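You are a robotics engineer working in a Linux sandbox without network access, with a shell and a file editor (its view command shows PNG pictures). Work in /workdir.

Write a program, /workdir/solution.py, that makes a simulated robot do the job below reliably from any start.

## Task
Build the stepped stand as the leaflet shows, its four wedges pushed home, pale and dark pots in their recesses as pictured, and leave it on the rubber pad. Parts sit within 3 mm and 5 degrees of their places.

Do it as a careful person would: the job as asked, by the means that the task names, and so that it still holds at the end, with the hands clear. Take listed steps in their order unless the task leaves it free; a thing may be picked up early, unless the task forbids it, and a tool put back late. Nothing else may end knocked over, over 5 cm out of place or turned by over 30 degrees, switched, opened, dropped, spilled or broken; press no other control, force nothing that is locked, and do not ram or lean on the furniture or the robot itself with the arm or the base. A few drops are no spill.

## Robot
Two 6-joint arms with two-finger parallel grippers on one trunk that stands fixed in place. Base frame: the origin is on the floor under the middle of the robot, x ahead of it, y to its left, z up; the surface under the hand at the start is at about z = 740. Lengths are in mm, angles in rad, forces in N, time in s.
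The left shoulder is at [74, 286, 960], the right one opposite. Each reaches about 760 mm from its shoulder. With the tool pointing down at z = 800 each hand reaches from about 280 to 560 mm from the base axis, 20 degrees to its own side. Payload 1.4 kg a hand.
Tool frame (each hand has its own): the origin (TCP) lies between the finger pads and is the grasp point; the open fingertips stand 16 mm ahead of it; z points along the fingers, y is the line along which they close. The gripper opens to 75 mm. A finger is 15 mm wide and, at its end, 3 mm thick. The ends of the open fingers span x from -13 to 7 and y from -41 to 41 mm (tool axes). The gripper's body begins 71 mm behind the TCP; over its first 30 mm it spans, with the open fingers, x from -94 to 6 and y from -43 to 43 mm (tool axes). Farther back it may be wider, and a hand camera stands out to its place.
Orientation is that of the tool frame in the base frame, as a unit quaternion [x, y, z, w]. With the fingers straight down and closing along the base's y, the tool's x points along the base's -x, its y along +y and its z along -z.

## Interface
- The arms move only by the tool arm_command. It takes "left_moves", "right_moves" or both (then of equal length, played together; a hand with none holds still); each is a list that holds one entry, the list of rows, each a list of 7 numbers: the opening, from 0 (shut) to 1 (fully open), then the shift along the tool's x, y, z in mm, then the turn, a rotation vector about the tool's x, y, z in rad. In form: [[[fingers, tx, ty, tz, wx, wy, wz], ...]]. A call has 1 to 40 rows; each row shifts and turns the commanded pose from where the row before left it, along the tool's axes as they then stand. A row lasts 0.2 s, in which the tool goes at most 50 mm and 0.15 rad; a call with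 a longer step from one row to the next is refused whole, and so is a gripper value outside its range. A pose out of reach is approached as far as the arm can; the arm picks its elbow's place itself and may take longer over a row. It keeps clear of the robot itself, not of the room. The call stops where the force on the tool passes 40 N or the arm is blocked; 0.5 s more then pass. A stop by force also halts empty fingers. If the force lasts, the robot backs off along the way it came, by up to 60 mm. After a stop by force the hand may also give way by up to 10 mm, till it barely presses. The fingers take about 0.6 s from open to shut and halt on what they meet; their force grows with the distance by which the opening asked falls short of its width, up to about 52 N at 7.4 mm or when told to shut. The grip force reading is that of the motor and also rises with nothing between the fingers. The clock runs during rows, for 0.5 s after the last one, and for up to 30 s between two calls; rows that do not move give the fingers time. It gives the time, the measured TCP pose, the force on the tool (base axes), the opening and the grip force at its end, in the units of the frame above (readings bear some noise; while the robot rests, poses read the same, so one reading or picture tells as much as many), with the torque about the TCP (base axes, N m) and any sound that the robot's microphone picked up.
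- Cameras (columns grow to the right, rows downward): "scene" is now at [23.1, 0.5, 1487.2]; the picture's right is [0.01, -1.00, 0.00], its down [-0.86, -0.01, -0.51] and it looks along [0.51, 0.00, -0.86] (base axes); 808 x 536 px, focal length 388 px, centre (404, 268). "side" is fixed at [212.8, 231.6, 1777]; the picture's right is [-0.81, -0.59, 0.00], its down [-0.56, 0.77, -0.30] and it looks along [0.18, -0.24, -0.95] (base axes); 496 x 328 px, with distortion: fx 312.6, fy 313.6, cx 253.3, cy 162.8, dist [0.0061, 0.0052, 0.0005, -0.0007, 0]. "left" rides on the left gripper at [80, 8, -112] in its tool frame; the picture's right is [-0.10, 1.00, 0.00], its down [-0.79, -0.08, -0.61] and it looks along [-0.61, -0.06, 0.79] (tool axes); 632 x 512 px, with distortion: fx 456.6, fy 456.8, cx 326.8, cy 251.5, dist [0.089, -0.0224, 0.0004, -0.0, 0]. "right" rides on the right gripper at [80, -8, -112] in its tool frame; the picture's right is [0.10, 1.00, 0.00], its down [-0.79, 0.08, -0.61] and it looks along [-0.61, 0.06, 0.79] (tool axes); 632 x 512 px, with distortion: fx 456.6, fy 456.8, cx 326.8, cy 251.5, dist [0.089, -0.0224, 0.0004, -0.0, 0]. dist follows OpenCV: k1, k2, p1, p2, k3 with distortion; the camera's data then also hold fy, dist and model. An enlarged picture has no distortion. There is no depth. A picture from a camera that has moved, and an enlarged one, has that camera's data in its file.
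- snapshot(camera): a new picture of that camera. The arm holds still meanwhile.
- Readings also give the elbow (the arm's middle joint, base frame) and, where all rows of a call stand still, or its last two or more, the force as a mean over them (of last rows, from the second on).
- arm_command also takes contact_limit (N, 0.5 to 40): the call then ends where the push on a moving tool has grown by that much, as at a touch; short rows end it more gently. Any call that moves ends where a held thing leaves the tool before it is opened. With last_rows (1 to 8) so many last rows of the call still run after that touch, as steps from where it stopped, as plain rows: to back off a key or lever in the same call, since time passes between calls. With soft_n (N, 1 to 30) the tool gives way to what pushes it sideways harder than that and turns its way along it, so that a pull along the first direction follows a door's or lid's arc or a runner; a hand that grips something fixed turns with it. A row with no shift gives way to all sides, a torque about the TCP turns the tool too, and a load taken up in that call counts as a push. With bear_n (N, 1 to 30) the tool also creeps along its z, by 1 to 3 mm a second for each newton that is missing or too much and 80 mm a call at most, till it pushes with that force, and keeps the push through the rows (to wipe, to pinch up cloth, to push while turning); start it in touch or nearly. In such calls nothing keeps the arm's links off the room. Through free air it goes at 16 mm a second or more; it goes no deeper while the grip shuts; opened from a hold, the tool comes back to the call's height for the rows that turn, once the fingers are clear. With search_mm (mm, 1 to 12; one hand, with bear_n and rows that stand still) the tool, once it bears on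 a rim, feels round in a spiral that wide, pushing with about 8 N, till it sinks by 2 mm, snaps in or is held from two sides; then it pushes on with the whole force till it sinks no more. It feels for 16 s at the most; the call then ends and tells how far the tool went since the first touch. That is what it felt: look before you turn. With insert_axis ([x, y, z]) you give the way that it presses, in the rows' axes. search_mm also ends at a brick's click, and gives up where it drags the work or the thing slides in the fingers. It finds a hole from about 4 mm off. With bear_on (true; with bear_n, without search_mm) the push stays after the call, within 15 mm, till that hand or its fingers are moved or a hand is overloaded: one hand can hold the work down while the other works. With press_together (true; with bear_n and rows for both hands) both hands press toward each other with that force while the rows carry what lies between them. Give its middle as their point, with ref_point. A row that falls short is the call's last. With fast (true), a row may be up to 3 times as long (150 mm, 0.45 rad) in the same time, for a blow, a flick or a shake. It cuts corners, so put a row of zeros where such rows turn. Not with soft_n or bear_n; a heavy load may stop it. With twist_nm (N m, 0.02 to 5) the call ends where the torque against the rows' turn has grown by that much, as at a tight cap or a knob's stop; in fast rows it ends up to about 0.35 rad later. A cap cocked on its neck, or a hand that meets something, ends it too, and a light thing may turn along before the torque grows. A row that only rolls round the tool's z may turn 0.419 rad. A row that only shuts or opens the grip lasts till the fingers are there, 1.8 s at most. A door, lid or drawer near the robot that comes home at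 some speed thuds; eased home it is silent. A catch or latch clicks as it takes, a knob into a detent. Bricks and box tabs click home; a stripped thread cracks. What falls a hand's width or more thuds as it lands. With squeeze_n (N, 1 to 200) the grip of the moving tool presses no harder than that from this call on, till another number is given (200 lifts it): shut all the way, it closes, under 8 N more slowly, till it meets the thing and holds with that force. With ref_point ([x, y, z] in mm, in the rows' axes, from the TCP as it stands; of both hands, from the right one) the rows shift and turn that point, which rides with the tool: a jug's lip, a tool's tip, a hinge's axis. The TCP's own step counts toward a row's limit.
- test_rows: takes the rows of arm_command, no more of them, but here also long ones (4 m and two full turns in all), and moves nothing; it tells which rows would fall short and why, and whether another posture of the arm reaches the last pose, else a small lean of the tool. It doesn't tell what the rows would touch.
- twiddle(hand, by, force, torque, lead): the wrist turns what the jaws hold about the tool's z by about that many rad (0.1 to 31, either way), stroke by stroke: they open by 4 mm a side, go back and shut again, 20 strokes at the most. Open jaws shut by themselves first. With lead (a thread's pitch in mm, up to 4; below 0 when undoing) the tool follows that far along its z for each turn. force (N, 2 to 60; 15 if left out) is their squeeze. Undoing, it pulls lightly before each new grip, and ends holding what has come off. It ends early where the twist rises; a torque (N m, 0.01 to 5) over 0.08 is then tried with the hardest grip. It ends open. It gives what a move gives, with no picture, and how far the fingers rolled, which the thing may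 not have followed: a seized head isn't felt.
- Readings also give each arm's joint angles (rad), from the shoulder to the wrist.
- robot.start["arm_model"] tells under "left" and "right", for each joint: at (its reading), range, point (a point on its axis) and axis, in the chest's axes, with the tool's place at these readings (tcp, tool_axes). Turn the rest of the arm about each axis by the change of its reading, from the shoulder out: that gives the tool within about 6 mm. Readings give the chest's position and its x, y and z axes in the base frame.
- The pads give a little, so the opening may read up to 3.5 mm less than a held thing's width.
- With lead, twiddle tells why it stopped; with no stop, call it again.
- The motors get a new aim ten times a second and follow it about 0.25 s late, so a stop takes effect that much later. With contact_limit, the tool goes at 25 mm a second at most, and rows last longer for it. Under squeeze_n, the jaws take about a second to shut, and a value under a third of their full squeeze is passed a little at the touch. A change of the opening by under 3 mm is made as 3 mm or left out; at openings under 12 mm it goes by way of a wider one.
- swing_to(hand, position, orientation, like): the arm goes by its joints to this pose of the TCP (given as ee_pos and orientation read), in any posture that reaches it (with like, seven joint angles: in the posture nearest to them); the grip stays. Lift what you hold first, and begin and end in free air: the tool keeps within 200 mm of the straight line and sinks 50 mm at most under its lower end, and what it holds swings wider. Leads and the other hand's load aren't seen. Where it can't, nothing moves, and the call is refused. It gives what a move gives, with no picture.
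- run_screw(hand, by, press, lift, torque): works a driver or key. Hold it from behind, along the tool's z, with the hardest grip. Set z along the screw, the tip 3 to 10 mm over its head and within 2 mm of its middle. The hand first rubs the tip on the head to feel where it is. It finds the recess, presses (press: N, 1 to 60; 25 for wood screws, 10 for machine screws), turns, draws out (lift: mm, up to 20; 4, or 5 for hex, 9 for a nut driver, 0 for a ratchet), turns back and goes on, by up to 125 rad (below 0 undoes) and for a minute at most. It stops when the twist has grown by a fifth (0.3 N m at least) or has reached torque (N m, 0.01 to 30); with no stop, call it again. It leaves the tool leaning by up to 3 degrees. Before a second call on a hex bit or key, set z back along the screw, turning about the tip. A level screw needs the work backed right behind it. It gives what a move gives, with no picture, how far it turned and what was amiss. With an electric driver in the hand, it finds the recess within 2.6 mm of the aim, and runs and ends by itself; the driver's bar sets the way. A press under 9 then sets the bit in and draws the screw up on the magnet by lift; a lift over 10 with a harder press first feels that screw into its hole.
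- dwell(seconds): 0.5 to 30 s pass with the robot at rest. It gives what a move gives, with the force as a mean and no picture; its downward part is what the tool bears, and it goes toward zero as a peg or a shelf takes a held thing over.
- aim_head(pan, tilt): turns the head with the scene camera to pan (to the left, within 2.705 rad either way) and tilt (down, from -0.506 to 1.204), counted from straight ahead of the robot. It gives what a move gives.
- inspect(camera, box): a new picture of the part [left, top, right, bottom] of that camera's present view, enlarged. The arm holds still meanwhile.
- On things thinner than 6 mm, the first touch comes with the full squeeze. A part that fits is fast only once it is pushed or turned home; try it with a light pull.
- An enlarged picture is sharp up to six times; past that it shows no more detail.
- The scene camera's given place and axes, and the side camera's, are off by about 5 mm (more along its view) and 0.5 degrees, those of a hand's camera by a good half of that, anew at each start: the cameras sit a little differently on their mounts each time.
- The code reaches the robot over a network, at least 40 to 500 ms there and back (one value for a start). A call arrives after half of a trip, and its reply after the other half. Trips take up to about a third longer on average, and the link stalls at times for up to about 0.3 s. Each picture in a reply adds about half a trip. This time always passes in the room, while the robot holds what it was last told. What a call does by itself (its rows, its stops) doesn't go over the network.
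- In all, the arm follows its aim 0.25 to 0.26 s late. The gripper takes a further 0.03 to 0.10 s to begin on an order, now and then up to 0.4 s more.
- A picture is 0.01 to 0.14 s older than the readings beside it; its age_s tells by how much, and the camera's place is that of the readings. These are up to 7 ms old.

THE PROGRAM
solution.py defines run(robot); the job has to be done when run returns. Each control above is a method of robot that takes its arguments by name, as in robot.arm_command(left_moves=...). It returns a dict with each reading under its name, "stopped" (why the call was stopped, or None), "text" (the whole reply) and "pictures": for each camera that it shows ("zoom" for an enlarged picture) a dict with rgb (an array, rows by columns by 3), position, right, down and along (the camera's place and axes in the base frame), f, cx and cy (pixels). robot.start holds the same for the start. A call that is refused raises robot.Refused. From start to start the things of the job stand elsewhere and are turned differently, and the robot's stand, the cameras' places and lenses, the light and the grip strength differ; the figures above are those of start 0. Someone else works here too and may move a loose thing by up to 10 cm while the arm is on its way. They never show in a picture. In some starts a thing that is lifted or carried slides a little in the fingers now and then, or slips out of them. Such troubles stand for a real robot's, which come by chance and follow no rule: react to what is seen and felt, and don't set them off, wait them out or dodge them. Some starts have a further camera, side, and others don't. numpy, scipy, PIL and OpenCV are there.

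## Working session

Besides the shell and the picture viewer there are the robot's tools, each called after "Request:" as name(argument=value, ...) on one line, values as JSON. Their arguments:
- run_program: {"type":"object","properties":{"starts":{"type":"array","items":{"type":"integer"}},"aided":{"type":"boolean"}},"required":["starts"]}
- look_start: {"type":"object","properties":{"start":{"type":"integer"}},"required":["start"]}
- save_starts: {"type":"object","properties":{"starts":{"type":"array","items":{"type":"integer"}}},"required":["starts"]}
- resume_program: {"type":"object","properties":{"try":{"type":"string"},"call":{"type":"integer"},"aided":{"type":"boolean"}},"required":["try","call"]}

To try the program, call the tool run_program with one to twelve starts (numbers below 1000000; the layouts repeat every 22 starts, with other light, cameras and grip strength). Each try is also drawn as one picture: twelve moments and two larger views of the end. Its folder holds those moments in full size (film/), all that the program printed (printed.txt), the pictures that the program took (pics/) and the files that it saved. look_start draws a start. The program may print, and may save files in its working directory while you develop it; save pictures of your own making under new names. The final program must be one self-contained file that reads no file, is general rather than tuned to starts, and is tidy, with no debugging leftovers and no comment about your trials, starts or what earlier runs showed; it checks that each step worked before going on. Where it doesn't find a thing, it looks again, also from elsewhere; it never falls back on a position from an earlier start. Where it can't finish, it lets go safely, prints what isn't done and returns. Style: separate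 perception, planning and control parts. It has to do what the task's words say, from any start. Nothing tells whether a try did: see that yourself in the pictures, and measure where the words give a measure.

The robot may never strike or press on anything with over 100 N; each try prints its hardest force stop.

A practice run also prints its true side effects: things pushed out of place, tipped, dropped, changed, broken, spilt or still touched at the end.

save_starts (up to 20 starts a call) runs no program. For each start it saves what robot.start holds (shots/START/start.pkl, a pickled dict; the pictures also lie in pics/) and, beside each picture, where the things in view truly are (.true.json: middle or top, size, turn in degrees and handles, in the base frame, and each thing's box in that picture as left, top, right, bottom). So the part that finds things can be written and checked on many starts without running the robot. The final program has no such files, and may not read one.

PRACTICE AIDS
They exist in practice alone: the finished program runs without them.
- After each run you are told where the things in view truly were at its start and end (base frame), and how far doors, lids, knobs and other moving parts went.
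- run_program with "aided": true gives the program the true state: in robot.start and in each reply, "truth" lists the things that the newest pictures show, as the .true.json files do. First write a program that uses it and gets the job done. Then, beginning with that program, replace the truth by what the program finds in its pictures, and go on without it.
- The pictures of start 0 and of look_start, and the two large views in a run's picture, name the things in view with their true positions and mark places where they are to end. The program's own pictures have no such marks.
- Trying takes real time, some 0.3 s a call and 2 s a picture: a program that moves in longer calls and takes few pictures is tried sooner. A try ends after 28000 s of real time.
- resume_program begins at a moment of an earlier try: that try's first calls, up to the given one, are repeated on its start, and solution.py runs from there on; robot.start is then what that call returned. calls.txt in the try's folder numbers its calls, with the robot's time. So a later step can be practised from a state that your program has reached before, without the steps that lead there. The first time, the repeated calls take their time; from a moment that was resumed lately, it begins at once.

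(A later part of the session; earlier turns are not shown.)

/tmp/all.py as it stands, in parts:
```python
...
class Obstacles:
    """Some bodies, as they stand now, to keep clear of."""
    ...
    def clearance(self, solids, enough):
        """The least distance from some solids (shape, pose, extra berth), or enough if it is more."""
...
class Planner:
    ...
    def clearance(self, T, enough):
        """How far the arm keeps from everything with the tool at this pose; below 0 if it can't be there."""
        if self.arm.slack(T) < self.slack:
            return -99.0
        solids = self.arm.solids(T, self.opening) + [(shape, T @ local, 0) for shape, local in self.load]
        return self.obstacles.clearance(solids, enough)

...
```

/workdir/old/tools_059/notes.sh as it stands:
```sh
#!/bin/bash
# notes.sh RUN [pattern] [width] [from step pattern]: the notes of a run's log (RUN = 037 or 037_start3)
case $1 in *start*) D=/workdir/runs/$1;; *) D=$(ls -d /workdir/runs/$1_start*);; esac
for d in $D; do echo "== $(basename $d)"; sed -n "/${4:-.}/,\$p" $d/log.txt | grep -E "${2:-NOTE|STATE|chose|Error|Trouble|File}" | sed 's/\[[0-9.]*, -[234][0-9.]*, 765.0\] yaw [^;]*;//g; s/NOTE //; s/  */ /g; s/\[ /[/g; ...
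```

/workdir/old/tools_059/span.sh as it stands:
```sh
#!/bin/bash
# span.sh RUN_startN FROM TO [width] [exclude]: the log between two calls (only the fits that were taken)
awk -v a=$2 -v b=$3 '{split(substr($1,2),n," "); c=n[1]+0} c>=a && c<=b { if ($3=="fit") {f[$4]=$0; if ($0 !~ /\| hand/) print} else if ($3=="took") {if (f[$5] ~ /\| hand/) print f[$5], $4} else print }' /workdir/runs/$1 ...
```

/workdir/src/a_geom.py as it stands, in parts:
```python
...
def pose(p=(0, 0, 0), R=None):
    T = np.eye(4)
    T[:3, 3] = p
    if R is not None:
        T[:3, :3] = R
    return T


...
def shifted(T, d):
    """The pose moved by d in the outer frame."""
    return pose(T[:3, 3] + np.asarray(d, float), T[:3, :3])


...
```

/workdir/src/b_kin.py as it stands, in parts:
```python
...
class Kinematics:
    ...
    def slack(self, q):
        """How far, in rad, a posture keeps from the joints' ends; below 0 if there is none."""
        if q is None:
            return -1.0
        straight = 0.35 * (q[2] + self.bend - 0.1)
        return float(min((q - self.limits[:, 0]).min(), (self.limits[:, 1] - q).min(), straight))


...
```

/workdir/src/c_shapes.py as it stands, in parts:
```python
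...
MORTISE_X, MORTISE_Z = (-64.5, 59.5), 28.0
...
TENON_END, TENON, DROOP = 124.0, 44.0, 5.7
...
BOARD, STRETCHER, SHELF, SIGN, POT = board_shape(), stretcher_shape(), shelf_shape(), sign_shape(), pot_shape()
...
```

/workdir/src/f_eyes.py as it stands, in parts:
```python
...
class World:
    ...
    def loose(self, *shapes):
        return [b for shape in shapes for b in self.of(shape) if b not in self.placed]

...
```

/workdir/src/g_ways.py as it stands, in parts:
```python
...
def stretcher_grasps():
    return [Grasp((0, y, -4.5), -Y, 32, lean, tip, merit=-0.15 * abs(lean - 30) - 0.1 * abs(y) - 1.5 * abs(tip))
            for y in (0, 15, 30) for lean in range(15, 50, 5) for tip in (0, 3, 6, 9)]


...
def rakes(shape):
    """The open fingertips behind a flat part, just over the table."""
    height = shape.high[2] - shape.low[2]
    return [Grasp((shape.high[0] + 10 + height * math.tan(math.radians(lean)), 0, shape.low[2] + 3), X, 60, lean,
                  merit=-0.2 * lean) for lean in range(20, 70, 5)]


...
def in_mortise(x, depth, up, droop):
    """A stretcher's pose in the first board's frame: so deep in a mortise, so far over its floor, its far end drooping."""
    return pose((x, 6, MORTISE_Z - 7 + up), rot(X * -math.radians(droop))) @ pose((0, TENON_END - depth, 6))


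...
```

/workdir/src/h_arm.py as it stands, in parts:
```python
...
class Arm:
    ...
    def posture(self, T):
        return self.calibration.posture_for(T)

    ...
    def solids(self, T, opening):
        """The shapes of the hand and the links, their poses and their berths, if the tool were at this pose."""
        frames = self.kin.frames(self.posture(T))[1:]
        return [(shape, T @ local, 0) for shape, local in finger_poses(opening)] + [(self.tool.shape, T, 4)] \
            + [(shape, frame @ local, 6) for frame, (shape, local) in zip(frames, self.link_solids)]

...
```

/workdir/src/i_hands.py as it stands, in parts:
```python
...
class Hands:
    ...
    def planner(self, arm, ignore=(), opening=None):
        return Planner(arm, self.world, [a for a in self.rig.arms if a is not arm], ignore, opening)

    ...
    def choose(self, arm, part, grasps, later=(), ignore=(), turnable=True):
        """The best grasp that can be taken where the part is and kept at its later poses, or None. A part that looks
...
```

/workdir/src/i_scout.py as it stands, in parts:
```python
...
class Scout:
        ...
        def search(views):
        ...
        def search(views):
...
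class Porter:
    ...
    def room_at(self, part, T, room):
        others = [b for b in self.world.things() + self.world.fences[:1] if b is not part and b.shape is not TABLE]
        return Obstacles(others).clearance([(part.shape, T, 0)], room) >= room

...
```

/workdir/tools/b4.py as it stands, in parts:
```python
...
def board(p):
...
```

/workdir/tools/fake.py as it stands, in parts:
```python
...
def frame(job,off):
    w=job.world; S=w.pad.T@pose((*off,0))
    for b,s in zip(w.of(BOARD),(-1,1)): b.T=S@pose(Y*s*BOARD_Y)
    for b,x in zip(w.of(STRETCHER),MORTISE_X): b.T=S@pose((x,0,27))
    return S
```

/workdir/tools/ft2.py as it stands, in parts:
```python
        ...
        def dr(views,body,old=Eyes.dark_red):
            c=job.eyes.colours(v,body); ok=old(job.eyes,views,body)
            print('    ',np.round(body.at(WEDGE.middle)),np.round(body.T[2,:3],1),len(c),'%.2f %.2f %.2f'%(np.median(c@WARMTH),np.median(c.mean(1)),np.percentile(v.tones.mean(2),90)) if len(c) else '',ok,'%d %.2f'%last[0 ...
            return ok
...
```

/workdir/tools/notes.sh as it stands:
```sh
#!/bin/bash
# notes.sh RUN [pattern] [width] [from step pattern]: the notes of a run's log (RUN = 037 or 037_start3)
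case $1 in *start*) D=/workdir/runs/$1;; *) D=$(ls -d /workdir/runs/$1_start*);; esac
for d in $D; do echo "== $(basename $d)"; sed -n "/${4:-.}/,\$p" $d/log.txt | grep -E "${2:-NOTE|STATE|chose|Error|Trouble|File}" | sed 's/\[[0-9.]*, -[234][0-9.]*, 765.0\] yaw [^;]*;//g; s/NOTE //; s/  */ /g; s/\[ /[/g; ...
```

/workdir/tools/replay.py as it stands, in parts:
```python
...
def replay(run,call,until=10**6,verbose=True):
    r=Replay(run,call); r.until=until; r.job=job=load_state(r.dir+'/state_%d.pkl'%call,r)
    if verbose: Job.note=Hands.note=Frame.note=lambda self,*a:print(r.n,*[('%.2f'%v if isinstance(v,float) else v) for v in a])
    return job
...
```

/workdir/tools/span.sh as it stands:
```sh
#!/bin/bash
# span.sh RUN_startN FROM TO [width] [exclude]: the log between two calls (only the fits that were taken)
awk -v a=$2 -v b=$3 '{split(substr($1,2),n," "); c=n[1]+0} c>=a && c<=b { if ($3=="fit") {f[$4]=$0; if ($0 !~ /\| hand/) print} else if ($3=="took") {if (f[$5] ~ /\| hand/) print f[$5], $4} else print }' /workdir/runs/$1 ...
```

```bash
cd /workdir && N=200 tools/span.sh 060_start104 486 520 120 "> (route|choose)|took|fit | [lr] [0-9]+ at|NOTE line|chose|route" | head -14; grep -h -E "NOTE driven [0-9.-]+ \[" runs/060_start*/log.txt | python3 -c "
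import sys,re,numpy as np
v=[]
for l in sys.stdin:
    m=re.search(r'driven ([0-9.-]+) \[([^\]]*)\]',l); a=[float(x) for x in m.group(2).replace(',',' ').split()]
    if np.linalg.norm(a)<50: v.append((float(m.group(1)),np.linalg.norm(a)))
v=np.array(v); print(len(v)); print(np.sort(v[:,1])[-14:].round(1)); print(np.percentile(v[:,1],[50,80,90]))"; cat src/i_scout.py
```

```text
[486] TROUBLE the wedge went astray [355.6 83.3 769.2] [-3.3 -2.9 -71.4] 
[486] > recover 
[492] > watch
[493] watch [443.9 4 744 ] [-0 0 18.1] [0.8 -90.9 0.1] [-1.5 0 -0.8] 0.25 [-1.7 80.7 -0.1] [2.6 -0 -0.6] 0.26
[494] watch [443 9.9 744 ] [0 0 18.3] [0.2 -84.4 0 ] [0.1 0 0.6] 0.21 [-2.3 81.2 -0.1] [3.7 -0 2.4] 0.21
[494] watch [439.4 -14.4 744 ] [-0 -0 12.6] [0 -86.5 -0 ] [0 -0 -1.4] 0.81 [-0.7 90.1 0.1] [4.5 -0 0.4] 0.79
[494] watch [442.1 -26.4 744 ] [0 -0 12.7] [-0.1 -74.1 0.1] [0.1 0 -1.5] 0.81 [-0.7 102 0.1] [4.1 0 0 ] 0.76
[494] watch [295.5 -29.5 744 ] [-0 -0 -0.1] [-0.4 -87.7 -0 ] [-3.5 -0 4.2] 0.18 [-0.4 89.4 -0 ] [1.6 0 1.7] 0.23
[494] watch [408.7 -22 744 ] [-0 0 11.8] [-0.3 -76.9 -0 ] [-0.3 0 0.7] 0.30 [1 82.8 0 ] [-0.6 0 -1.5] 0.35
[494] watch [319.4 -41.1 744 ] [0 -0 12.9] [0.3 -85.4 0 ] [-3.4 0 0.9] 0.22 [0.2 86.7 0 ] [0.3 0 1.6] 0.31
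[494] watch [308.3 -38.3 744 ] [-0 -0 8] [0.2 -84.6 -0 ] [0.4 -0 -1.8] 0.15 [-0.9 86.1 -0 ] [0.7 -0 0.9] 0.25
[494] watch [439.4 -14.4 744 ] [-0 -0 12.6] [0 -86.5 -0 ] [0 -0 -1.4] 0.81 [-0.7 90.1 0.1] [4.5 -0 0.4] 0.79
[495] watch [439.3 -13.7 744 ] [0 -0 12.6] [-0.1 -87.2 -0 ] [0 -0 -1.5] 0.75 [-0.5 89.4 0 ] [4.4 -0 0.3] 0.80
[495] > find wedge
71
[ 1.7  1.8  1.8  1.9  2.   2.2  2.2  2.8  2.9  2.9  3.2  5.2  8.3 11.7]
[0.82462113 1.7        2.20227155]


# ---------------------------------------------------------------- finding the kit, and what has gone astray

WORK_AREA = (-175, -450), (420, 460)


class Scout:
    """Looks for things, from as many places as it takes."""

    def __init__(self, hands, frame):
        self.hands, self.frame = hands, frame
        self.rig, self.world, self.eyes = hands.rig, hands.world, hands.eyes

    def outlooks(self, low, high):
        """Views of a rectangle of the table: the scene camera's, then, while a free hand goes from place to place over
        it, the scene camera's again and that hand's."""
        hands, eyes = self.hands, self.eyes
        yield eyes.tiles(low, high)
        for y, x in itertools.product(*(np.linspace(a, b, 2 * math.ceil((b - a) / 330) + 1)[1::2]
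                                        for a, b in zip(low[::-1], high[::-1]))):
            arm = self.rig.left if y > 0 else self.rig.right
            poses = [hand_pose((np.clip(x - back, 240, 440), y, 1010), X, lean)
                     for back, lean in ((60, -15), (140, 0), (220, 10))]
            poses = [T for T in poses if not arm.held and hands.planner(arm).ease([T])]
            if poses:
                hands.travel(arm, poses[0])
                yield eyes.tiles(low, high)
                if eyes.look(arm):
                    yield [eyes.hand_view(arm)]

    def seek(self, low, high, search):
        """Searches a rectangle from more and more places until the search, given the views, tells of success."""
        found = any(search(views) for views in self.outlooks(low, high))
        self.hands.make_way()
        return found

    def start_up(self):
        """Takes the arms out of sight, finds the pad and sets up the hands' cameras."""
        eyes, world = self.eyes, self.world
        for arm, y in ((self.rig.left, 400), (self.rig.right, -360)):
            above = [shifted(arm.tool.T, Z * up) for up in (50, 25, 0)]
            arm.glide([next((T for T in above if arm.slack(T) > 0.06), above[-1])])
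            arm.swing(hand_pose((300, y, 1015), X, 15))
        for y in (-50, 60, -160):
            eyes.face((380, y))
            pads = eyes.search([eyes.wide], (150, -350), (650, 250), "pad", PAD, pose(Z * PAD_Z), range(-20, 21), least=0.5)
            if pads:
                break
        else:
            raise Trouble("the pad is not to be seen")
        world.set_pad(pads[0].T)
        for arm in self.rig.arms:
            pictures = []
            arm.glide([hand_pose((400, 330 if arm.sign > 0 else world.pad.T[1, 3] - 300, 1050), X, 62)])
            for opening in (75, 41, 14):
                arm.set_fingers(opening)
                pictures.append((self.rig.picture(arm.side), arm.opening))
            eyes.calibrate_hand(arm, pictures)
            arm.glide([self.hands.rest_pose(arm)])
        eyes.face(world.pad.T[:2, 3])
        eyes.calibrate_head([eyes.wide, eyes.scene_view(corners_of([world.pad]))])

    def survey(self):
        """Finds the kit on the table."""
        eyes, world = self.eyes, self.world
        low, high = self.world.around(*WORK_AREA)
        kit = (("board", BOARD, 2, pose(Z * (TABLE_Z + 5)), range(-12, 13, 2), 0.4),
               ("shelf", SHELF, 3, *resting_poses(SHELF)[0], 0.65),
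               ("stretcher", STRETCHER, 2, *resting_poses(STRETCHER)[0], 0.65),
               ("pot", POT, 6, *resting_poses(POT)[0], 0.65))

        def search(views):
            first = not world.parts
            for name, shape, count, rest, turns, least in kit:
                world.parts += eyes.search(views, low, high, name, shape, rest, turns, count - len(world.of(shape)), least)
            if first:
                eyes.calibrate_head(views)
            if len(world.of(BOARD)) == 2 and not world.of(RACK):
                self.frame.boards = sorted(world.of(BOARD), key=lambda b: -b.T[1, 3])
                rack = Body("rack", RACK, shifted(between(*(b.T for b in self.frame.boards), 0.5), -5 * Z), doubt=ON_TABLE)
                world.fixtures.append(rack)
                eyes.fit(views, [rack, *self.frame.boards], [rack, *self.frame.boards]).keep()
            if not world.of(SIGN):
                self.find_sign(views)
            if not world.of(LEAFLET):
                world.fixtures += eyes.search(views, *self.world.around((150, -300), (400, 300)), "leaflet", LEAFLET,
                                              pose(Z * TABLE_Z), range(-20, 21), least=0.4)
            return world.of(SIGN) and all(len(world.of(shape)) == count for _, shape, count, *_ in kit)

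        if not self.seek(low, high, search):
            raise Trouble("not all of the kit is to be seen")
        self.frame.base.T = world.pad.T @ pose((-10, -14, 0))

    def find_sign(self, views):
        """The sign is as green as the table; its holder's front rib shows where it stands."""
        for rib in self.eyes.search(views, *self.world.around((130, -250), (340, 250)), "rib", SIGN_RIB, pose(Z * TABLE_Z),
                                    range(-20, 21, 2), 3, least=0.4):
            holder = Body("sign holder", SIGN_HOLDER, rib.T, doubt=ON_TABLE)
            sign = Body("sign", SIGN, pose(Z * 5), holder, spread((0.4, 6, 0.05), (0.05, 1, 0.3)))
            fit = self.eyes.fit(views, [holder, sign], [holder, sign])
            if self.eyes.confirms(fit, sign, 0.65):
                fit.keep()
                sign.attach(None)
                self.world.fixtures.append(holder)
                self.world.parts.append(sign)
                return

    def warm_up(self):
        """Lets each hand see the table from a few sides, which tells its arm's errors."""
        pad = self.world.pad
        for arm, looks in ((self.rig.left, (((-20, 220, 130), X, 10), ((20, 200, 110), -Y, 25))),
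                           (self.rig.right, (((0, -130, 250), X, 15), ((0, -80, 200), X, 30)))):
            for point, front, lean in looks:
                self.hands.travel(arm, hand_pose(pad.at(point), front, lean))
                self.eyes.look(arm)
            if arm is self.rig.left:
                self.hands.park(arm)

    def find_wedges(self):
        eyes, world = self.eyes, self.world
        low, high = self.world.around((-170, -450), (380, -120))
        self.review(POT)

        def search(views):
            for holder in eyes.search(views, low, high, "wedge holder", WEDGE_HOLDER, pose(Z * TABLE_Z), range(-12, 13, 2)):
                wedges = [Body("wedge", WEDGE, holder.T @ pose((0, y, 5)), doubt=spread((1, 0.5, 0.05), 1))
                          for y in (51, 17, -17, -51)]
                fit = eyes.fit(views, [holder, *wedges], wedges)
                if sum(eyes.confirms(fit, wedge) for wedge in wedges) >= 2:
                    fit.keep()
                    world.fixtures.append(holder)
                    world.parts += wedges
                    return True

        if not self.seek(low, high, search):
            raise Trouble("the wedges are not to be seen")

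    def review(self, *shapes):
        """Makes sure that loose parts of some kinds have stayed where they were."""
        parts = [b for b in self.world.loose(*shapes) if not b.parent]
        if parts:
            view = self.eyes.scene_view(corners_of(parts))
            for part in parts:
                if self.eyes.misses(view, part):
                    raise Lost(part)

    def sightings(self, part, views, low, high):
        """Where some views show the like of a part in a rectangle of the table or, a wedge, on a stretcher."""
        eyes, beds = self.eyes, [self.world.pad] + self.world.flat_parts()
        for rest, turns in resting_poses(part.shape):
            yield from eyes.search(views, low, high, part.name, part.shape, rest, turns, least=0.7, beds=beds)
        for bearer in self.frame.stretchers * (part.shape is WEDGE):
            corners = corners_of([bearer])[:, :2]
            low, high = corners.min(0) - 25, corners.max(0) + 25
            for rest, turns in resting_poses(WEDGE, bearer.at(Z * STRETCHER.high[2])[2]):
                for body in eyes.search(views, low, high, part.name, WEDGE, rest, turns, least=0.75):
                    if (np.abs(apply(inv(bearer.T), body.at(WEDGE.middle))[:2]) < (18, BOARD_Y - 6)).all():
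                        yield body

    def find(self, part):
        """Searches for a part where it was, round there, then all over the table; tells whether it was found."""
        eyes, world = self.eyes, self.world
        part.doubt, part.surprise = resting_doubt(part.shape, part.T), along(spread((4, 12, 0.1), (0.1, 0.1, 4)), part.T)
        if eyes.check([part], least=0.65):
            return True

        def search(views):
            bodies = list(self.sightings(part, views, low, high))
            if bodies:
                body = max(bodies, key=lambda body: eyes.fit(views, [body], [body]).support()[1])
                part.parent, part.local, part.doubt = None, body.T, body.doubt
            return bool(bodies)

        world.parts.remove(part)
        table, reach = self.world.around(*WORK_AREA), 130 + part.shape.high.max()
        low, high = np.clip([part.T[:2, 3] - reach, part.T[:2, 3] + reach], *table)
        try:
            if not self.seek(low, high, search):
                low, high = table
                return self.seek(low, high, search)
            return True
        finally:
            world.parts.append(part)


# ---------------------------------------------------------------- getting hold of parts

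class Porter:
    """Brings a part into a hand the way it is needed, by a detour where it lies awkwardly."""

    def __init__(self, hands, frame, scout):
        self.hands, self.frame, self.scout = hands, frame, scout
        self.rig, self.world = hands.rig, hands.world

    def fetch(self, arm, parts, grasps, later, ignore=(), doubt=ON_TABLE):
        """Picks up one of some like parts with a grasp that suits its later poses; where there is no such grasp, first
        moves the part to where there is."""
        hands = self.hands
        if arm.held:
            return arm.held
        part = self.easiest(arm, [part for part in parts if part.parent] or parts, grasps, later, ignore)
        for _ in range(3):
            grasp = part is not self.rig.right.held and hands.choose(arm, part, grasps, later, ignore)
            if grasp:
                hands.take(arm, part, grasp, doubt)
                hands.lift(arm, 25)
                return part
            if part.shape in (STRETCHER, SHELF):
                self.shift(arm, part, grasps, later)
            else:
                self.pass_on(arm, part, grasps, later, ignore, doubt)
        raise Trouble("the %s can't be taken" % part.name)

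    def shift(self, arm, part, grasps, later):
        """Rakes a flat part nearer, or drags a shelf away from the trunk, to where the hand can span it."""
        hands, start = self.hands, part.T if part.T[0, 0] > 0 else part.T @ part.shape.symmetries[1]
        for way in sorted([*range(-200, -10, 10), *range(20, 80, 10)], key=abs):
            goal = start @ pose(X * (way + math.copysign(12, way)))
            part.T = start @ pose(X * way)
            fits = self.room_at(part, goal, 4) and hands.choose(arm, part, grasps, later)
            part.T = start
            means = rakes(part.shape) if way < 0 else rim_grasps() * (part.shape is SHELF)
            grasp = fits and hands.choose(arm, part, means, [shifted(goal, 3 * Z)], turnable=False)
            if grasp:
                return hands.slide(arm, part, grasp, goal, pinch=way > 0)
        raise Trouble("the %s is out of reach" % part.name)

    def room_at(self, part, T, room):
        others = [b for b in self.world.things() + self.world.fences[:1] if b is not part and b.shape is not TABLE]
        return Obstacles(others).clearance([(part.shape, T, 0)], room) >= room

    def easiest(self, arm, parts, grasps, later, ignore):
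        """Of like parts, the one that is best taken next."""
        def rank(part):
            grasp = self.hands.choose(arm, part, grasps, later, ignore)
            if grasp:
                return grasp.merit
            return -60 if self.hands.choose(arm, part, grasps, (), ignore) else -100 - part.T[0, 3]

        return max(parts, key=rank) if len(parts) > 1 else parts[0]

    def free_places(self, part, side=-1):
        """Where there is room on the table at one side of the pad, the nearest place first."""
        places = [self.world.pad.T @ pose((x, side * y, TABLE_Z - PAD_Z))
                  for x in range(-100, 240, 30) for y in range(190, 400, 30)]
        places = [T for T in places if self.room_at(part, T, 22)]
        return sorted(places, key=lambda T: np.linalg.norm(T[:3, 3] - part.T[:3, 3]))

    def spots(self, part, taker):
        """Where a part may be set down for a new grip."""
        if part.shape is not WEDGE:
            return self.free_places(part)
        spots = [self.frame.stretchers[index].T @ pose((0, y, 6), rot(Z * math.radians(turn)))
                 for index, y, turn in ((1, 0, 0), (0, 0, 90), (0, 40, -30), (0, 0, 0))]
        return spots[taker is self.rig.right:]

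    def choose_at(self, spot, arm, part, *needs):
        """The grasp that a hand would choose if a part were at a spot."""
        holder, start, part.parent, part.local = part.parent, part.local, None, spot
        grasp = self.hands.choose(arm, part, *needs)
        part.parent, part.local = holder, start
        return grasp

    def nearer_arms(self, part):
        return self.rig.arms[::1 if part.T[1, 3] > self.world.pad.T[1, 3] + 60 else -1]

    def pass_on(self, taker, part, grasps, later, ignore, doubt):
        """Sets a part down where a hand can take it the way it is needed."""
        hands = self.hands
        giver = self.rig.right if self.rig.right.held else self.nearer_arms(part)[0]
        self.hands.make_way()
        for spot in self.spots(part, taker):
            second = self.choose_at(spot, taker, part, grasps, later, ignore)
            if second and giver.held:
                first = hands.planner(giver, ignore).ease([hands.tool_for(giver, T) for T in above(spot)])
            else:
                first = second and hands.choose(giver, part, wedge_grasps() if part.shape is WEDGE else grasps,
                                                above(spot), ignore)
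            if first:
                break
        else:
            raise Trouble("the %s can't be brought to its place" % part.name)
        if not giver.held:
            hands.take(giver, part, first, doubt)
            hands.lift(giver, 25)
        hands.set_down(giver, spot)
        hands.park(giver)
        if not self.scout.find(part):
            raise Lost(part)

    def ways_up(self, part):
        """Each hand, grasp, spot and last tip for standing a fallen part up; then those for laying it where that can be
        done. A pot rights itself from its foot's edge."""
        grasps, usual = fallen_grasps(part.shape), pot_grasps() if part.shape is POT else wedge_grasps()
        turns = [pose(R=rot(Z * k * math.pi / 6)) for k in range(12)]
        tips = [np.eye(4)] + [turned(np.eye(4), Y * math.radians(25), X * 17)] * (part.shape is POT)
        bearers = self.world.of(RACK) + self.frame.stretchers if part.shape is WEDGE else []
        tops = [b.T @ pose(Z * b.shape.high[2]) for b in bearers]
        side = max(lying(part.shape), key=lambda T: np.abs(T[2, :3]) @ np.abs(part.T[2, :3]))

        def stands(start, means, place):
            for tip, turn in itertools.product(tips, turns):
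                grasp = self.choose_at(start, arm, part, means, above(place @ turn @ tip))
                if grasp and self.choose_at(place @ turn, arm, part, usual):
                    return grasp, place @ turn, tip

        for at_once, arm in itertools.product((True, False), self.nearer_arms(part)):
            means = [grasp for grasp in grasps if self.hands.choose(arm, part, [grasp])]
            for place in (tops[1:] + self.free_places(part, arm.sign)[::2] + tops[:1]) * bool(means):
                if at_once:
                    way = stands(part.T, means, place)
                    if way:
                        yield arm, self.hands.choose(arm, part, [way[0]], above(way[1] @ way[2])), *way[1:]
                    continue
                for spot in (place @ turn @ side for turn in turns[3:10]):
                    grasp = self.hands.choose(arm, part, means, above(spot))
                    if grasp and stands(spot, grasps, place):
                        yield arm, grasp, spot

    def stand_up(self, part):
        for _ in range(3):
            way = fallen(part.T) and next(self.ways_up(part), None)
            if not way:
                break
            arm, grasp, *spot = way
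            self.hands.take(arm, part, grasp, resting_doubt(part.shape, part.T))
            self.hands.lift(arm, 25)
            self.hands.set_down(arm, *spot)
            self.hands.park(arm)
        if fallen(part.T):
            raise Trouble("the %s can't be stood up" % part.name)
```

```bash
cd /workdir && cat src/g_plan.py; cat tools/replay.py | head -60; ls runs/060_start106/state*; N=30 tools/span.sh 060_start106 120 150 130 "took|fit | [lr] [0-9]+ at|NOTE line|chose|route|> choose" | head -20; grep END runs/060_start106/log.txt | sed 's/  */ /g' | cut -c1-90
```

```text
# ---------------------------------------------------------------- planning: clearance, grasps and routes

def hand_pose(point, front, lean=0.0, tip=0.0):
    """The tool at a point, its camera behind it as seen along the level direction front. Its fingers lean to the
    front by lean and, across that, to the left by tip (degrees)."""
    front = unit(front)
    level = np.array([-front, np.cross(Z, front), -Z]).T
    return pose(point, rot(front * math.radians(tip)) @ level @ rot(Y * -math.radians(lean)))


def finger_poses(opening):
    return [(shape, pose(Y * side * opening / 2)) for shape, side in zip(FINGERS, (1, -1))]


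def separation(a, b, b_in_a, enough):
    """The distance between two shapes, or enough if it is more."""
    for solid, points in ((a, apply(b_in_a, b.outline)), (b, apply(inv(b_in_a), a.outline))):
        points = points[((points > solid.low - enough) & (points < solid.high + enough)).all(1)]
        if len(points):
            enough = min(enough, solid.distance(points).min())
    return enough


def overlap(a, b):
    """How deep the boxes round two bodies lie in each other."""
    axes = np.hstack([a.T[:3, :3], b.T[:3, :3]])
    p, q = (body.at(body.shape.corners) @ axes for body in (a, b))
    return (np.minimum(p.max(0), q.max(0)) - np.maximum(p.min(0), q.min(0))).min()


class Obstacles:
    """Some bodies, as they stand now, to keep clear of."""

    def __init__(self, bodies):
        self.solids = [(b.shape, inv(b.T)) for b in bodies]
        corners = np.array([b.at(b.shape.corners) for b in bodies]).reshape(-1, 8, 3)
        self.low, self.high = corners.min(1), corners.max(1)

    def clearance(self, solids, enough):
        """The least distance from some solids (shape, pose, extra berth), or enough if it is more."""
        for shape, T, berth in solids:
            corners, reach = apply(T, shape.corners), enough + berth
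            near = ((self.low < corners.max(0) + reach) & (self.high > corners.min(0) - reach)).all(1)
            for i in np.flatnonzero(near):
                other, back = self.solids[i]
                enough = separation(other, shape.hull, back @ T, enough + berth) - berth
                if enough <= 0:
                    return enough
        return enough


class Planner:
    """Judges poses of one arm, with what it holds, against all else in the room."""

    ROOM, EASY = 12.0, 39.0

    def __init__(self, arm, world, others, ignore=(), opening=None):
        self.arm, self.slack = arm, 0.04
        self.opening = max(arm.opening, arm.order) if opening is None else opening
        self.load = [(b.shape, inv(arm.tool.T) @ b.T) for b in world.parts if arm.tool in b.chain() and b not in ignore]
        bodies = world.things() + world.fences + [b for other in others for b in other.bodies()]
        self.obstacles = Obstacles([b for b in bodies if b not in ignore and arm.tool not in b.chain()])

    def clearance(self, T, enough):
        """How far the arm keeps from everything with the tool at this pose; below 0 if it can't be there."""
        if self.arm.slack(T) < self.slack:
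            return -99.0
        solids = self.arm.solids(T, self.opening) + [(shape, T @ local, 0) for shape, local in self.load]
        return self.obstacles.clearance(solids, enough)

    def ease(self, poses):
        """From 0, if the tool can't take one of the poses, to EASY, if all leave ample room and joint travel."""
        slack, room = min([0.25, *map(self.arm.slack, poses)]), 5.0
        for T in poses:
            room = self.clearance(T, room) if slack >= 0.06 and room > 0.5 else 0.0
        return 60 * slack + 150 * min(slack - 0.06, 0.06) + 3 * room if room > 0.5 else 0.0

    def _passable(self, A, B, margin):
        d, w = gap(A, B)
        n = 2 + int(np.linalg.norm(d) / 12 + np.linalg.norm(w) / 0.07)
        for s in sorted(np.arange(1, n) / n, key=lambda s: abs(s - 0.5)):
            T = between(A, B, s)
            if self.clearance(T, margin(T)) < margin(T) - 0.01:
                return False
        return True

    def _waypoints(self, A, B, count):
        rng = np.random.default_rng(count)
        points = [shifted(T, Z * up) for T in (A, B) for up in (25, 50, 90, 140, 200)]
        qa, qb = self.arm.posture(A), self.arm.posture(B)
        for _ in range(count):
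            s = np.clip(rng.uniform(-0.25, 1.25), 0, 1)
            R = rot(Y * -rng.uniform(0, 0.5) * (rng.random() < 0.3)) @ self.arm.kin.forward(qa + s * (qb - qa))[:3, :3]
            p = between(A, B, s)[:3, 3] + rng.normal(0, 0.3 * count ** 0.5 * 15, 3) * (1, 1, 0) + Z * rng.uniform(0, 240)
            points.append(pose(p, R))
        return points

    def clear_above(self, T, room=ROOM):
        """The nearest pose straight above that has the room, or as much of it as is to be had."""
        here = self.clearance(T, room)
        best, top = T, here
        for up in range(10, 130, 10):
            have = self.clearance(shifted(T, Z * up), room) if top < room - 0.04 * up else -99.0
            if have < min(here, 4) - 1.5:
                break
            if have - 0.04 * up > top + 1:
                best, top = shifted(T, Z * up), have - 0.04 * up
        return best

    def _over_the_parts(self, T):
        """The same pose or one above it at which hand and load would pass over any part that was left on the table."""
        lowest = apply(T, np.vstack([16 * Z, *(apply(local, shape.corners) for shape, local in self.load)]))[:, 2].min()
        higher = shifted(T, Z * (TABLE_Z + 68 - lowest))
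        return higher if lowest < TABLE_Z + 60 and self.clearance(higher, self.ROOM) >= self.clearance(T, self.ROOM) else T

    def route(self, B):
        """Waypoints of a short free way from where the tool is to a pose."""
        A = self.arm.tool.T
        if self.arm.slack(B) < 0:
            raise Trouble("a place is out of reach")
        self.slack = max(-0.5, min(self.slack, self.arm.slack(A) - 0.01, self.arm.slack(B) - 0.01))
        start, end = self.clear_above(A), self.clear_above(B)
        if np.linalg.norm((B - A)[:2, 3]) > 60:
            start, end = self._over_the_parts(start), self._over_the_parts(end)
        return [start] * (start is not A) + self._search(start, end, self.ROOM) + [B] * (end is not B)

    def _search(self, A, B, room):
        ends = [(T[:3, 3], max(-4, self.clearance(T, room)) - 1.5) for T in (A, B)]

        def margin(T):
            return min(room, *(have + 0.12 * np.linalg.norm(T[:3, 3] - p) for p, have in ends))

        if self._passable(A, B, margin):
            return [B]
        for count in (60, 250):
            nodes = [A, B] + [T for T in self._waypoints(A, B, count) if self.clearance(T, margin(T)) >= margin(T) - 0.01]
            places, turns = np.array([T[:3, 3] for T in nodes]), np.array([T[:3, :3].ravel() for T in nodes])
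            cost = 25 + cdist(places, places) + 50 * cdist(turns, turns)
            free = set()
            for _ in range(6 * count):
                distance, before = dijkstra(cost, indices=1, return_predecessors=True)
                if not np.isfinite(distance[0]):
                    break
                path = [0]
                while path[-1] != 1:
                    path.append(before[path[-1]])
                for i, j in zip(path, path[1:]):
                    if (i, j) not in free and not self._passable(nodes[i], nodes[j], margin):
                        cost[i, j] = cost[j, i] = np.inf
                        break
                    free.add((i, j))
                else:
                    return [nodes[i] for i in path[1:]]
        if room > 6:
            return self._search(A, B, room / 2)
        raise Trouble("no free way for the %s arm" % self.arm.side)
"""Feeds a run's recorded replies to the present code, from one of its saved states on."""
from dev import *
import os
class End(Exception): pass
class Replay:
    def __init__(s, run, call):
        s.dir='/workdir/runs/'+run; s.log=[]
        with open(s.dir+'/replies.pkl','rb') as f:
            while f.peek(1): s.log.append(pickle.load(f))
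        files=sorted((p for p in glob.glob(s.dir+'/pics/*.png') if not os.path.basename(p).startswith('000')),key=lambda p:int(os.path.basename(p).split('_')[0]))
        for (n,name,r),p in zip([l for l in s.log if l[2]['pictures']][::-1],files[::-1]): r['file']=p
        s.log=[l for l in s.log if l[0]>call]; s.n=call; s.job=None; s.until=10**6
    def next(s,name):
        while s.log and s.log[0][0]<=s.until:
            if name=='arm_command' and s.log[0][1]!=name and s.last: return s.last
            s.n,kind,r=s.log.pop(0)
            if not r['pictures']: s.last=r
            if kind==name:
                for p in r['pictures'].values(): p['rgb']=cv2.imread(r['file'])[...,::-1].copy()
                return r
            if not r['pictures']:
                for a in s.job.rig.arms: a.take_in(r)
        raise End()
    last=None
    def arm_command(s,**k): return s.next('arm_command')
    def aim_head(s,**k): return s.next('aim_head')
    def snapshot(s,camera): return s.next(camera)
    def inspect(s,camera,box): return s.next(camera)
TRUE=lambda w:''
def replay(run,call,until=10**6,verbose=True):
    r=Replay(run,call); r.until=until; r.job=job=load_state(r.dir+'/state_%d.pkl'%call,r)
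    if verbose: Job.note=Hands.note=Frame.note=lambda self,*a:print(r.n,*[('%.2f'%v if isinstance(v,float) else v) for v in a])
    return job
def say(fit): print('  '+' '.join('%d/%.2f'%fit.support(view=v) for v in fit.views[:3]),'|','; '.join('%s %d/%.2f d%s %s'%(b.name,*fit.support(b),d[:3],np.degrees(d[3:])) for b,d in list(zip(fit.free,fit.state.reshape(-1,6)))[:3]))
np.set_printoptions(precision=1)
runs/060_start106/state_0.pkl
runs/060_start106/state_105.pkl
runs/060_start106/state_149.pkl
runs/060_start106/state_25.pkl
runs/060_start106/state_31.pkl
runs/060_start106/state_40.pkl
runs/060_start106/state_61.pkl
[126] TROUBLE the stretcher went astray [621.8 258.9 746 ] [-0 -0 -0] 
[126] > recover 
[129] > find stretcher
[130] > seek 
[130] > outlooks 
[134] > sightings stretcher 
[134] found [660.7 257.3 746 ] [-0 -0 -8.9]
[134] > stand_up pot
[134] > stand_up pot
[134] > stand_up pot
[134] > stand_up pot
[134] > stand_up pot
[134] > stand_up pot
[134] > stretcher 
[134] > hold right board
[134] > review 
[135] > fetch left 
[135] > easiest left 
[135] > shift left stretcher 
[135] TROUBLE the stretcher is out of reach
[150 248s] END pad [407.5 -5.5 744. ] [-0. 0. 0.]
[150 248s] END table [407.5 -5.5 744. ] [-0. 0. 0.]
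[150 248s] END rack [ 393.1 -210.3 740. ] [-0. 0. -0.]
[150 248s] END sign holder [583. -5.4 740. ] [ 0. -0. -0.]
[150 248s] END leaflet [675.2 37.3 740. ] [-0. 0. -1.8]
[150 248s] END board [ 392.3 -236.3 745. ] [-0.1 0. -0.1]
[150 248s] END board [ 399.6 -105.5 744.7] [-0.4 -0.2 0.5]
[150 248s] END shelf [309. 265.6 740. ] [ 0. -0. 2.2]
[150 248s] END shelf [395.8 256.6 740. ] [ 0. -0. 0.]
[150 248s] END shelf [483.3 258.4 740. ] [ 0. -0. -4.]
[150 248s] END stretcher [457.5 -19. 764.9] [-4.9 -0.8 0.4]
[150 248s] END pot [ 299.9 -338.4 740. ] [ -0. 0. -14.2]
[150 248s] END pot [ 395.5 -335.2 740. ] [ 0. 0. -16.1]
[150 248s] END pot [ 667.3 -277.7 740. ] [-0. -0. 14.3]
[150 248s] END pot [ 474.3 -370.6 740. ] [ 0. -0. -16.2]
[150 248s] END pot [ 659.1 -403.6 740. ] [ 0. -0. 10.5]
[150 248s] END pot [ 572.6 -200.9 740. ] [ 0. -0. -20.5]
[150 248s] END sign [583.4 -5.4 745. ] [ 0. -0.5 -0. ]
[150 248s] END stretcher [660.7 257.3 746. ] [-0. -0. -8.9]
```

```bash
cd /workdir && cat tools/dev.py; cat tools/dry.py | head -50; cd tools && cat > t106.py <<'E'
from replay import *
job=replay('060_start106',149,verbose=False); w=job.world; h=job.hands; arm=job.left
part=w.loose(STRETCHER)[0]; board=job.frame.boards[0]
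later=[board.T@in_mortise(MORTISE_X[0],d,0,3.0) for d in (-20,TENON)]
start=part.T
for way in range(-200,-10,20):
    goal=start@pose(X*(way-12)); part.T=start@pose(X*way)
    print(way, job.porter.room_at(part,goal,4), bool(h.choose(arm,part,stretcher_grasps(),later)),end='; '); part.T=start
print()
for g in rakes(STRETCHER):
    p=h.planner(arm,opening=g.opening)
    T=shifted(start@g.T,3*Z); print(T[:3,3], '%.2f %.2f'%(arm.slack(T),arm.slack(shifted(T,42*Z))), '%.1f'%Obstacles.clearance(p.obstacles,arm.solids(T,g.opening),10) if arm.posture(T) is not None else None)
E
python3 t106.py
```

```text
import glob, pickle, time, json, sys
for _f in sorted(glob.glob('/workdir/src/*.py')): exec(compile(open(_f).read(), _f, 'exec'))
from mont import mont
np.set_printoptions(precision=2, suppress=True, linewidth=200)
def camT(p):
    R=np.array([p['right'],p['down'],p['along']]).T
    u,_,vt=np.linalg.svd(R); return pose(p['position'],u@vt)
def load(run):
    d=glob.glob('/workdir/runs/%03d_*'%run)[0] if isinstance(run,int) else run
    L=pickle.load(open(d+'/log.pkl','rb'))
    for i,l in enumerate(L): l['pic']['rgb']=cv2.imread(d+'/s%03d.png'%i)[...,::-1].copy()
    return L
def draw(fit, view, scale=1.0, gain=1.3):
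    im=np.clip(255*(view.rgb[...,::-1]/255.)**(1/gain),0,255).astype(np.uint8)
    im=cv2.resize(im,None,fx=scale,fy=scale,interpolation=cv2.INTER_CUBIC); k=0
    for t in fit.traces:
        v=fit.votes[k:k+len(t)]; k+=len(t)
        if t.view is not view: continue
        for p,s in zip(view.project(t.body.at(t.local))[0],v):
            c=(0,255,0) if s>0.5 else (0,255,255) if s>0.2 else (0,0,255)
            cv2.circle(im,tuple(np.rint(((p+.5)*scale-.5)*16).astype(int)),16,c,-1,cv2.LINE_AA,4)
    return im
def show(b):
    T=b.T; return '%s %s %s'%(b.name,np.round(T[:3,3],2),np.round(np.degrees(rotvec(T)),2))
exec(open('/workdir/exp/state.py').read())
def P6(T): return '%s %s' % (T[:3, 3], np.degrees(rotvec(T)))
"""Plans the whole job on a layout without physics or pictures."""
from fake import *
import traceback
import builtins; builtins.TRUE=lambda w:""
LOGS=[]
def play(self,poses,*a):
    if any(self.posture(T) is None for T in poses): raise Trouble('a place is out of reach')
    sl=min(self.slack(T) for T in poses)
    if sl<0.02: LOGS.append('slack %.2f %s'%(sl,self.side))
    put(self,poses[-1]); self.opening=self.opening if self.held else self.order; self.refresh()
Arm.play=play
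def set_fingers(self,w):
    self.order=w; self.opening=w if w else self._w; self.refresh()
Arm.set_fingers=set_fingers
_take=Hands.take
def take(self,arm,part,g,*a): arm._w=g.width; LOGS.append('%s%s%.0f/%.0f'%(arm.side[0],part.name[:2],np.degrees(np.arccos(-g.T[2,2])),g.merit)); _take(self,arm,part,g,*a)
Hands.take=take
_rake=Hands.slide
def rake(self,arm,part,g,T,pinch): LOGS.append('R%s%.0f/%.0f'%('IM' if pinch else 'AKE',np.linalg.norm(T[:3,3]-part.T[:3,3]),np.degrees(np.arccos(-g.T[2,2])))); _rake(self,arm,part,g,T,pinch)
Hands.slide=rake
Hands.insert=lambda self,arm,j,m:(self.bring(arm,j.path(-5)),self.bring(arm,j.path(j.home)))
Hands.seat=lambda self,arm,j,m:self.bring(arm,j.path(j.home))
Eyes.look=Eyes.check=lambda *a,**k:True
Hands.measure=lambda *a,**k:None
Hands.drive=lambda self,arm,j,*a,**k:self.bring(arm,j.path(j.home))
Job.inspect=Scout.review=Scout.find_wedges=Scout.survey=Scout.start_up=Frame.measure_tenons=Hands.note=lambda *a:None
def _watch(self):
    for part,place in zip(self.parts(),[-Y*BOARD_Y,Y*BOARD_Y]+[(x,0,MORTISE_Z-1) for x in MORTISE_X]): part.parent,part.local=self.base,pose(place)
Frame.watch=_watch
Job.note=lambda self,*a:a[0]=='TROUBLE' and LOGS.append('TROUBLE %s'%a[1])
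def thread_on(self):
    self.hold(self.right,self.frame.boards[0]); self.hold(self.left,self.frame.boards[1],[self.frame.base.T@pose(Y*BOARD_Y)])
    self.hands.bring(self.left,self.frame.base.T@pose(Y*BOARD_Y))
Job.thread_on=thread_on
def _gu(self,r,u): raise r
Job.give_up=_gu
def dry(st,seed=None):
    job=fake(st); w=job.world; rng=np.random.default_rng(seed or 0); LOGS.clear()
    for a in job.rig.arms: a.order=a.opening
    job.frame.boards=sorted(w.of(BOARD),key=lambda b:-b.T[1,3]); job.frame.base.T=w.pad.T@pose((-10,-14,0))
    pots=[]
    for b in w.of(LEAFLET): b.T=pose((max(b.T[0,3],max(s.T[0,3] for s in w.of(STRETCHER) )+45),*b.T[1:3,3]))
    for b in w.of(POT):
        w.parts.remove(b)
        if seed is None and all(np.linalg.norm(b.T[:3,3]-o.T[:3,3])>65 for o in pots): pots.append(b)
    while len(pots)<6:
        T=w.pad.T@pose((rng.uniform(-134,325),rng.uniform(-414,-156),-4),rot(Z*rng.uniform(-.8,.8)))
        if np.linalg.norm(T[:2,3]-(74,-286))<655 and all(np.linalg.norm(T[:3,3]-o.T[:3,3])>75 for o in pots) and Obstacles([b for b in w.things()+w.fences if b.shape is not TABLE]).clearance([(POT,T,0)],9)>(3 if T[1,3]-w.pad.T[1,3]<-390 else 8): pots.append(Body('pot',POT,T))
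    w.parts+=pots; job.pale=[pots[i] for i in rng.permutation(6)[:3]]; job.sort_pots=lambda:None
    t=time.time()
-200 False True; -180 False False; -160 False True; -140 False True; -120 False True; -100 True True; -80 True True; -60 True True; -40 True True; -20 True False; 
[686.  253.4 762.8] -1.00 -1.00 None
[686.4 253.3 762.6] -1.00 -1.00 None
[686.9 253.2 762.4] -1.00 -1.00 None
[687.6 253.1 762. ] 0.09 0.05 -0.8
[688.6 253.  761.5] 0.19 0.18 -1.1
[689.8 252.8 760.9] 0.25 0.25 -1.0
[691.5 252.5 760.1] 0.30 0.30 -1.0
[693.8 252.1 759.3] 0.34 0.34 -1.2
[697.  251.6 758.3] 0.36 0.37 -15.1
[701.5 250.9 757.3] 0.38 0.39 -21.2
```

```bash
cd /workdir && N=30 tools/notes.sh 060_start91 "watch \[|STATE wedge|STATE shelf 0|TROUBLE" 120 "STATE wedge -1 0" | head -22; grep -n "out of reach" runs/060_start91/log.txt | cut -c1-420 | sed 's/  */ /g' | head -4; N=12 tools/notes.sh 060_start105 "watch \[|STATE wedge|TROUBLE" 110 "STATE wedge -1 0"
```

```text
== 060_start91
[299 418s] STATE wedge -1 0 step 10
[301 418s] watch [300.8 -119.3 744. ] [-0. 0. 1.9] [-0.2 -86.3 0. ] [-0. 0. 0.1] 0.87 [0. 86.8 0.1] [0.3 0. 0.1] 0.79
[353 492s] STATE wedge 1 0 step 11
[356 499s] watch [300.6 -119.8 744. ] [-0. 0. 1.9] [-0.3 -86.6 0. ] [0. 0. 0.4] 0.87 [0.1 87.2 0.1] [0.3 0. 0.2] 0.83
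[453 643s] STATE wedge -1 1 step 12
[456 650s] watch [299.9 -120.4 744. ] [0. 0. 2.3] [-0. -86.6 0.1] [-0.4 0. -1. ] 0.87 [-0.2 86.9 0.1] [0.1 0. 0.2] 0.83
[687 1020s] watch [297.6 -109.5 744. ] [-0. 0. 7.7] [-0.4 -86.2 -0. ] [-5. 0. -0.4] 0.81 [0.1 90.2 0.1] [0.3 0. 0.7] 0.8
[687 1020s] TROUBLE the wedge does not go into its place
[692 1028s] watch [297.2 -107.8 744. ] [-0. 0. 7.6] [-0.3 -88.1 0. ] [-5.3 0. -0.3] 0.84 [0. 88.5 0.1] [0.3 0. 0.7] 0.85
[694 1028s] watch [297. -106.7 744. ] [-0. 0. 7.7] [-0.2 -89.2 0. ] [-5.3 0. -0.3] 0.84 [0.1 87.4 0.1] [0.4 0. 0.7] 0.83
[749 1102s] STATE wedge 1 1 step 13
[753 1110s] watch [296.8 -108. 744.1] [-0. 0. 7.7] [-0.3 -86.6 0. ] [-1.4 0. 0.2] 0.86 [0.1 86.8 0.1] [0.4 0. 0.7] 0.85
[845 1248s] STATE shelf 0 step 14
[847 1254s] watch [297.1 -107.9 744.1] [-0. 0. 7.7] [-0.3 -86.7 0. ] [-1.7 -0. 0.1] 0.87 [-0.1 86.3 0.1] [0.3 0. 0.2] 0.
[888 1316s] watch [297.1 -108.4 744.1] [-0. 0. 7.7] [-0.2 -85.9 0. ] [0.7 0. 0.1] 0.87 [-0.1 85.5 0.1] [-0.5 0. 0.2] 0.8
[940 1389s] TROUBLE the shelf went astray [211.7 171. 740. ] [0. -0. 0.] [210, 168, 745] yaw -89.0 tilt 0 z [740, 750]; 
[946 1402s] watch [297.1 -108.5 744.1] [-0. 0. 7.7] [-0. -85.9 0. ] [0.2 0. 0. ] 0.87 [-0.1 85.7 0.1] [-0. 0. 0.2] 0.81
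[1067 1578s] watch [297.3 -108.6 744.1] [-0. 0. 7.7] [-0.1 -86.1 0. ] [-0.2 0. -0.1] 0.86 [-0.1 86.2 0. ] [0.6 0. 0.2] 0
[1152 1692s] watch [297.2 -108.6 744.1] [-0. 0. 7.8] [-0.2 -86.3 0. ] [-0.3 0. -0.3] 0.87 [-0.1 85.9 0. ] [0.5 0. 0.3] 0
[1156 1698s] TROUBLE the pot went astray [273.7 -416.5 740. ] [0. 0. 9.1] [202, -386, 768] yaw -85.0 tilt 0 z [740, 795]
[1163 1708s] watch [297.3 -108.6 744.1] [-0. 0. 7.8] [-0.2 -86.2 0. ] [-0.3 0. -0.3] 0.87 [-0.1 85.9 0. ] [0.5 0. 0.2] 0
2392:[1181 1730s] r 22 at [ 198.9 -316.2 874.5] miss [ 12.3 235.9 1.4] F [ 1.7 -1.4 0.7] o 46.00 right hand out of reach, approached as far as the arm can: row 8 (row 8: the arm would meet the robot's body; short by 7.0 mm and 0.017 rad) stops so far: 2, the hardest at 42 N
2394:[1182 1730s] NOTE TROUBLE the right arm was stopped: out of reach
2426:[1190 1738s] r 16 at [ 201.1 -309.7 875.6] miss [ 10.1 229.4 0.3] F [-2.8 0.3 -2. ] o 46.00 right hand out of reach, approached as far as the arm can: row 2 (row 2: the arm would meet the robot's body; short by 10.0 mm and 0.0 rad) stops so far: 2, the hardest at 42 N
2428:[1191 1739s] NOTE TROUBLE the right arm was stopped: out of reach
== 060_start105
[277 498s] STATE wedge -1 0 step 10
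[279 498s] watch [354.2 -62.4 744. ] [-0. 0. 1.8] [-0.1 -86.4 0. ] [-0. -0. -0.4] 0.85 [-0.3 87.4 0. ] [0.1 0.
[352 628s] STATE wedge 1 0 step 11
[355 635s] watch [354.2 -65.1 744. ] [-0. 0. 2.] [-0.4 -87.6 0. ] [-0.1 -0. 0.3] 0.85 [-0. 89.4 0.1] [0. 0. -0
[388 698s] watch [354.1 -64.6 744. ] [-0. 0. 1.9] [-0.3 -87. 0. ] [-0. -0. -0.] 0.85 [-0.3 88.4 0. ] [0. 0. -0
[469 845s] STATE wedge -1 1 step 12
[472 853s] watch [354.1 -64.7 744. ] [-0. 0. 1.9] [-0.2 -86.7 0. ] [-0.9 -0. -0.9] 0.85 [-0.3 87.2 0. ] [-0.2 
[534 960s] STATE wedge 1 1 step 13
[537 968s] watch [354.7 -65.1 744. ] [-0. 0. 2.] [-0.2 -86.1 0. ] [-0.2 -0. -0.3] 0.86 [-0.3 87. 0.1] [0.3 0. 
[632 1144s] watch [355. -64.8 744. ] [-0. -0. 2.2] [-0.3 -85.9 0. ] [-0.7 -0. 0. ] 0.86 [-0.3 86.3 0.1] [-0.1 
[933 1723s] watch [354.9 -57.5 744. ] [-0. -0. 2.6] [0. -86.7 0.1] [-2.6 0. -0. ] 0.85 [-0.2 85.3 0.1] [-2.2 0
```

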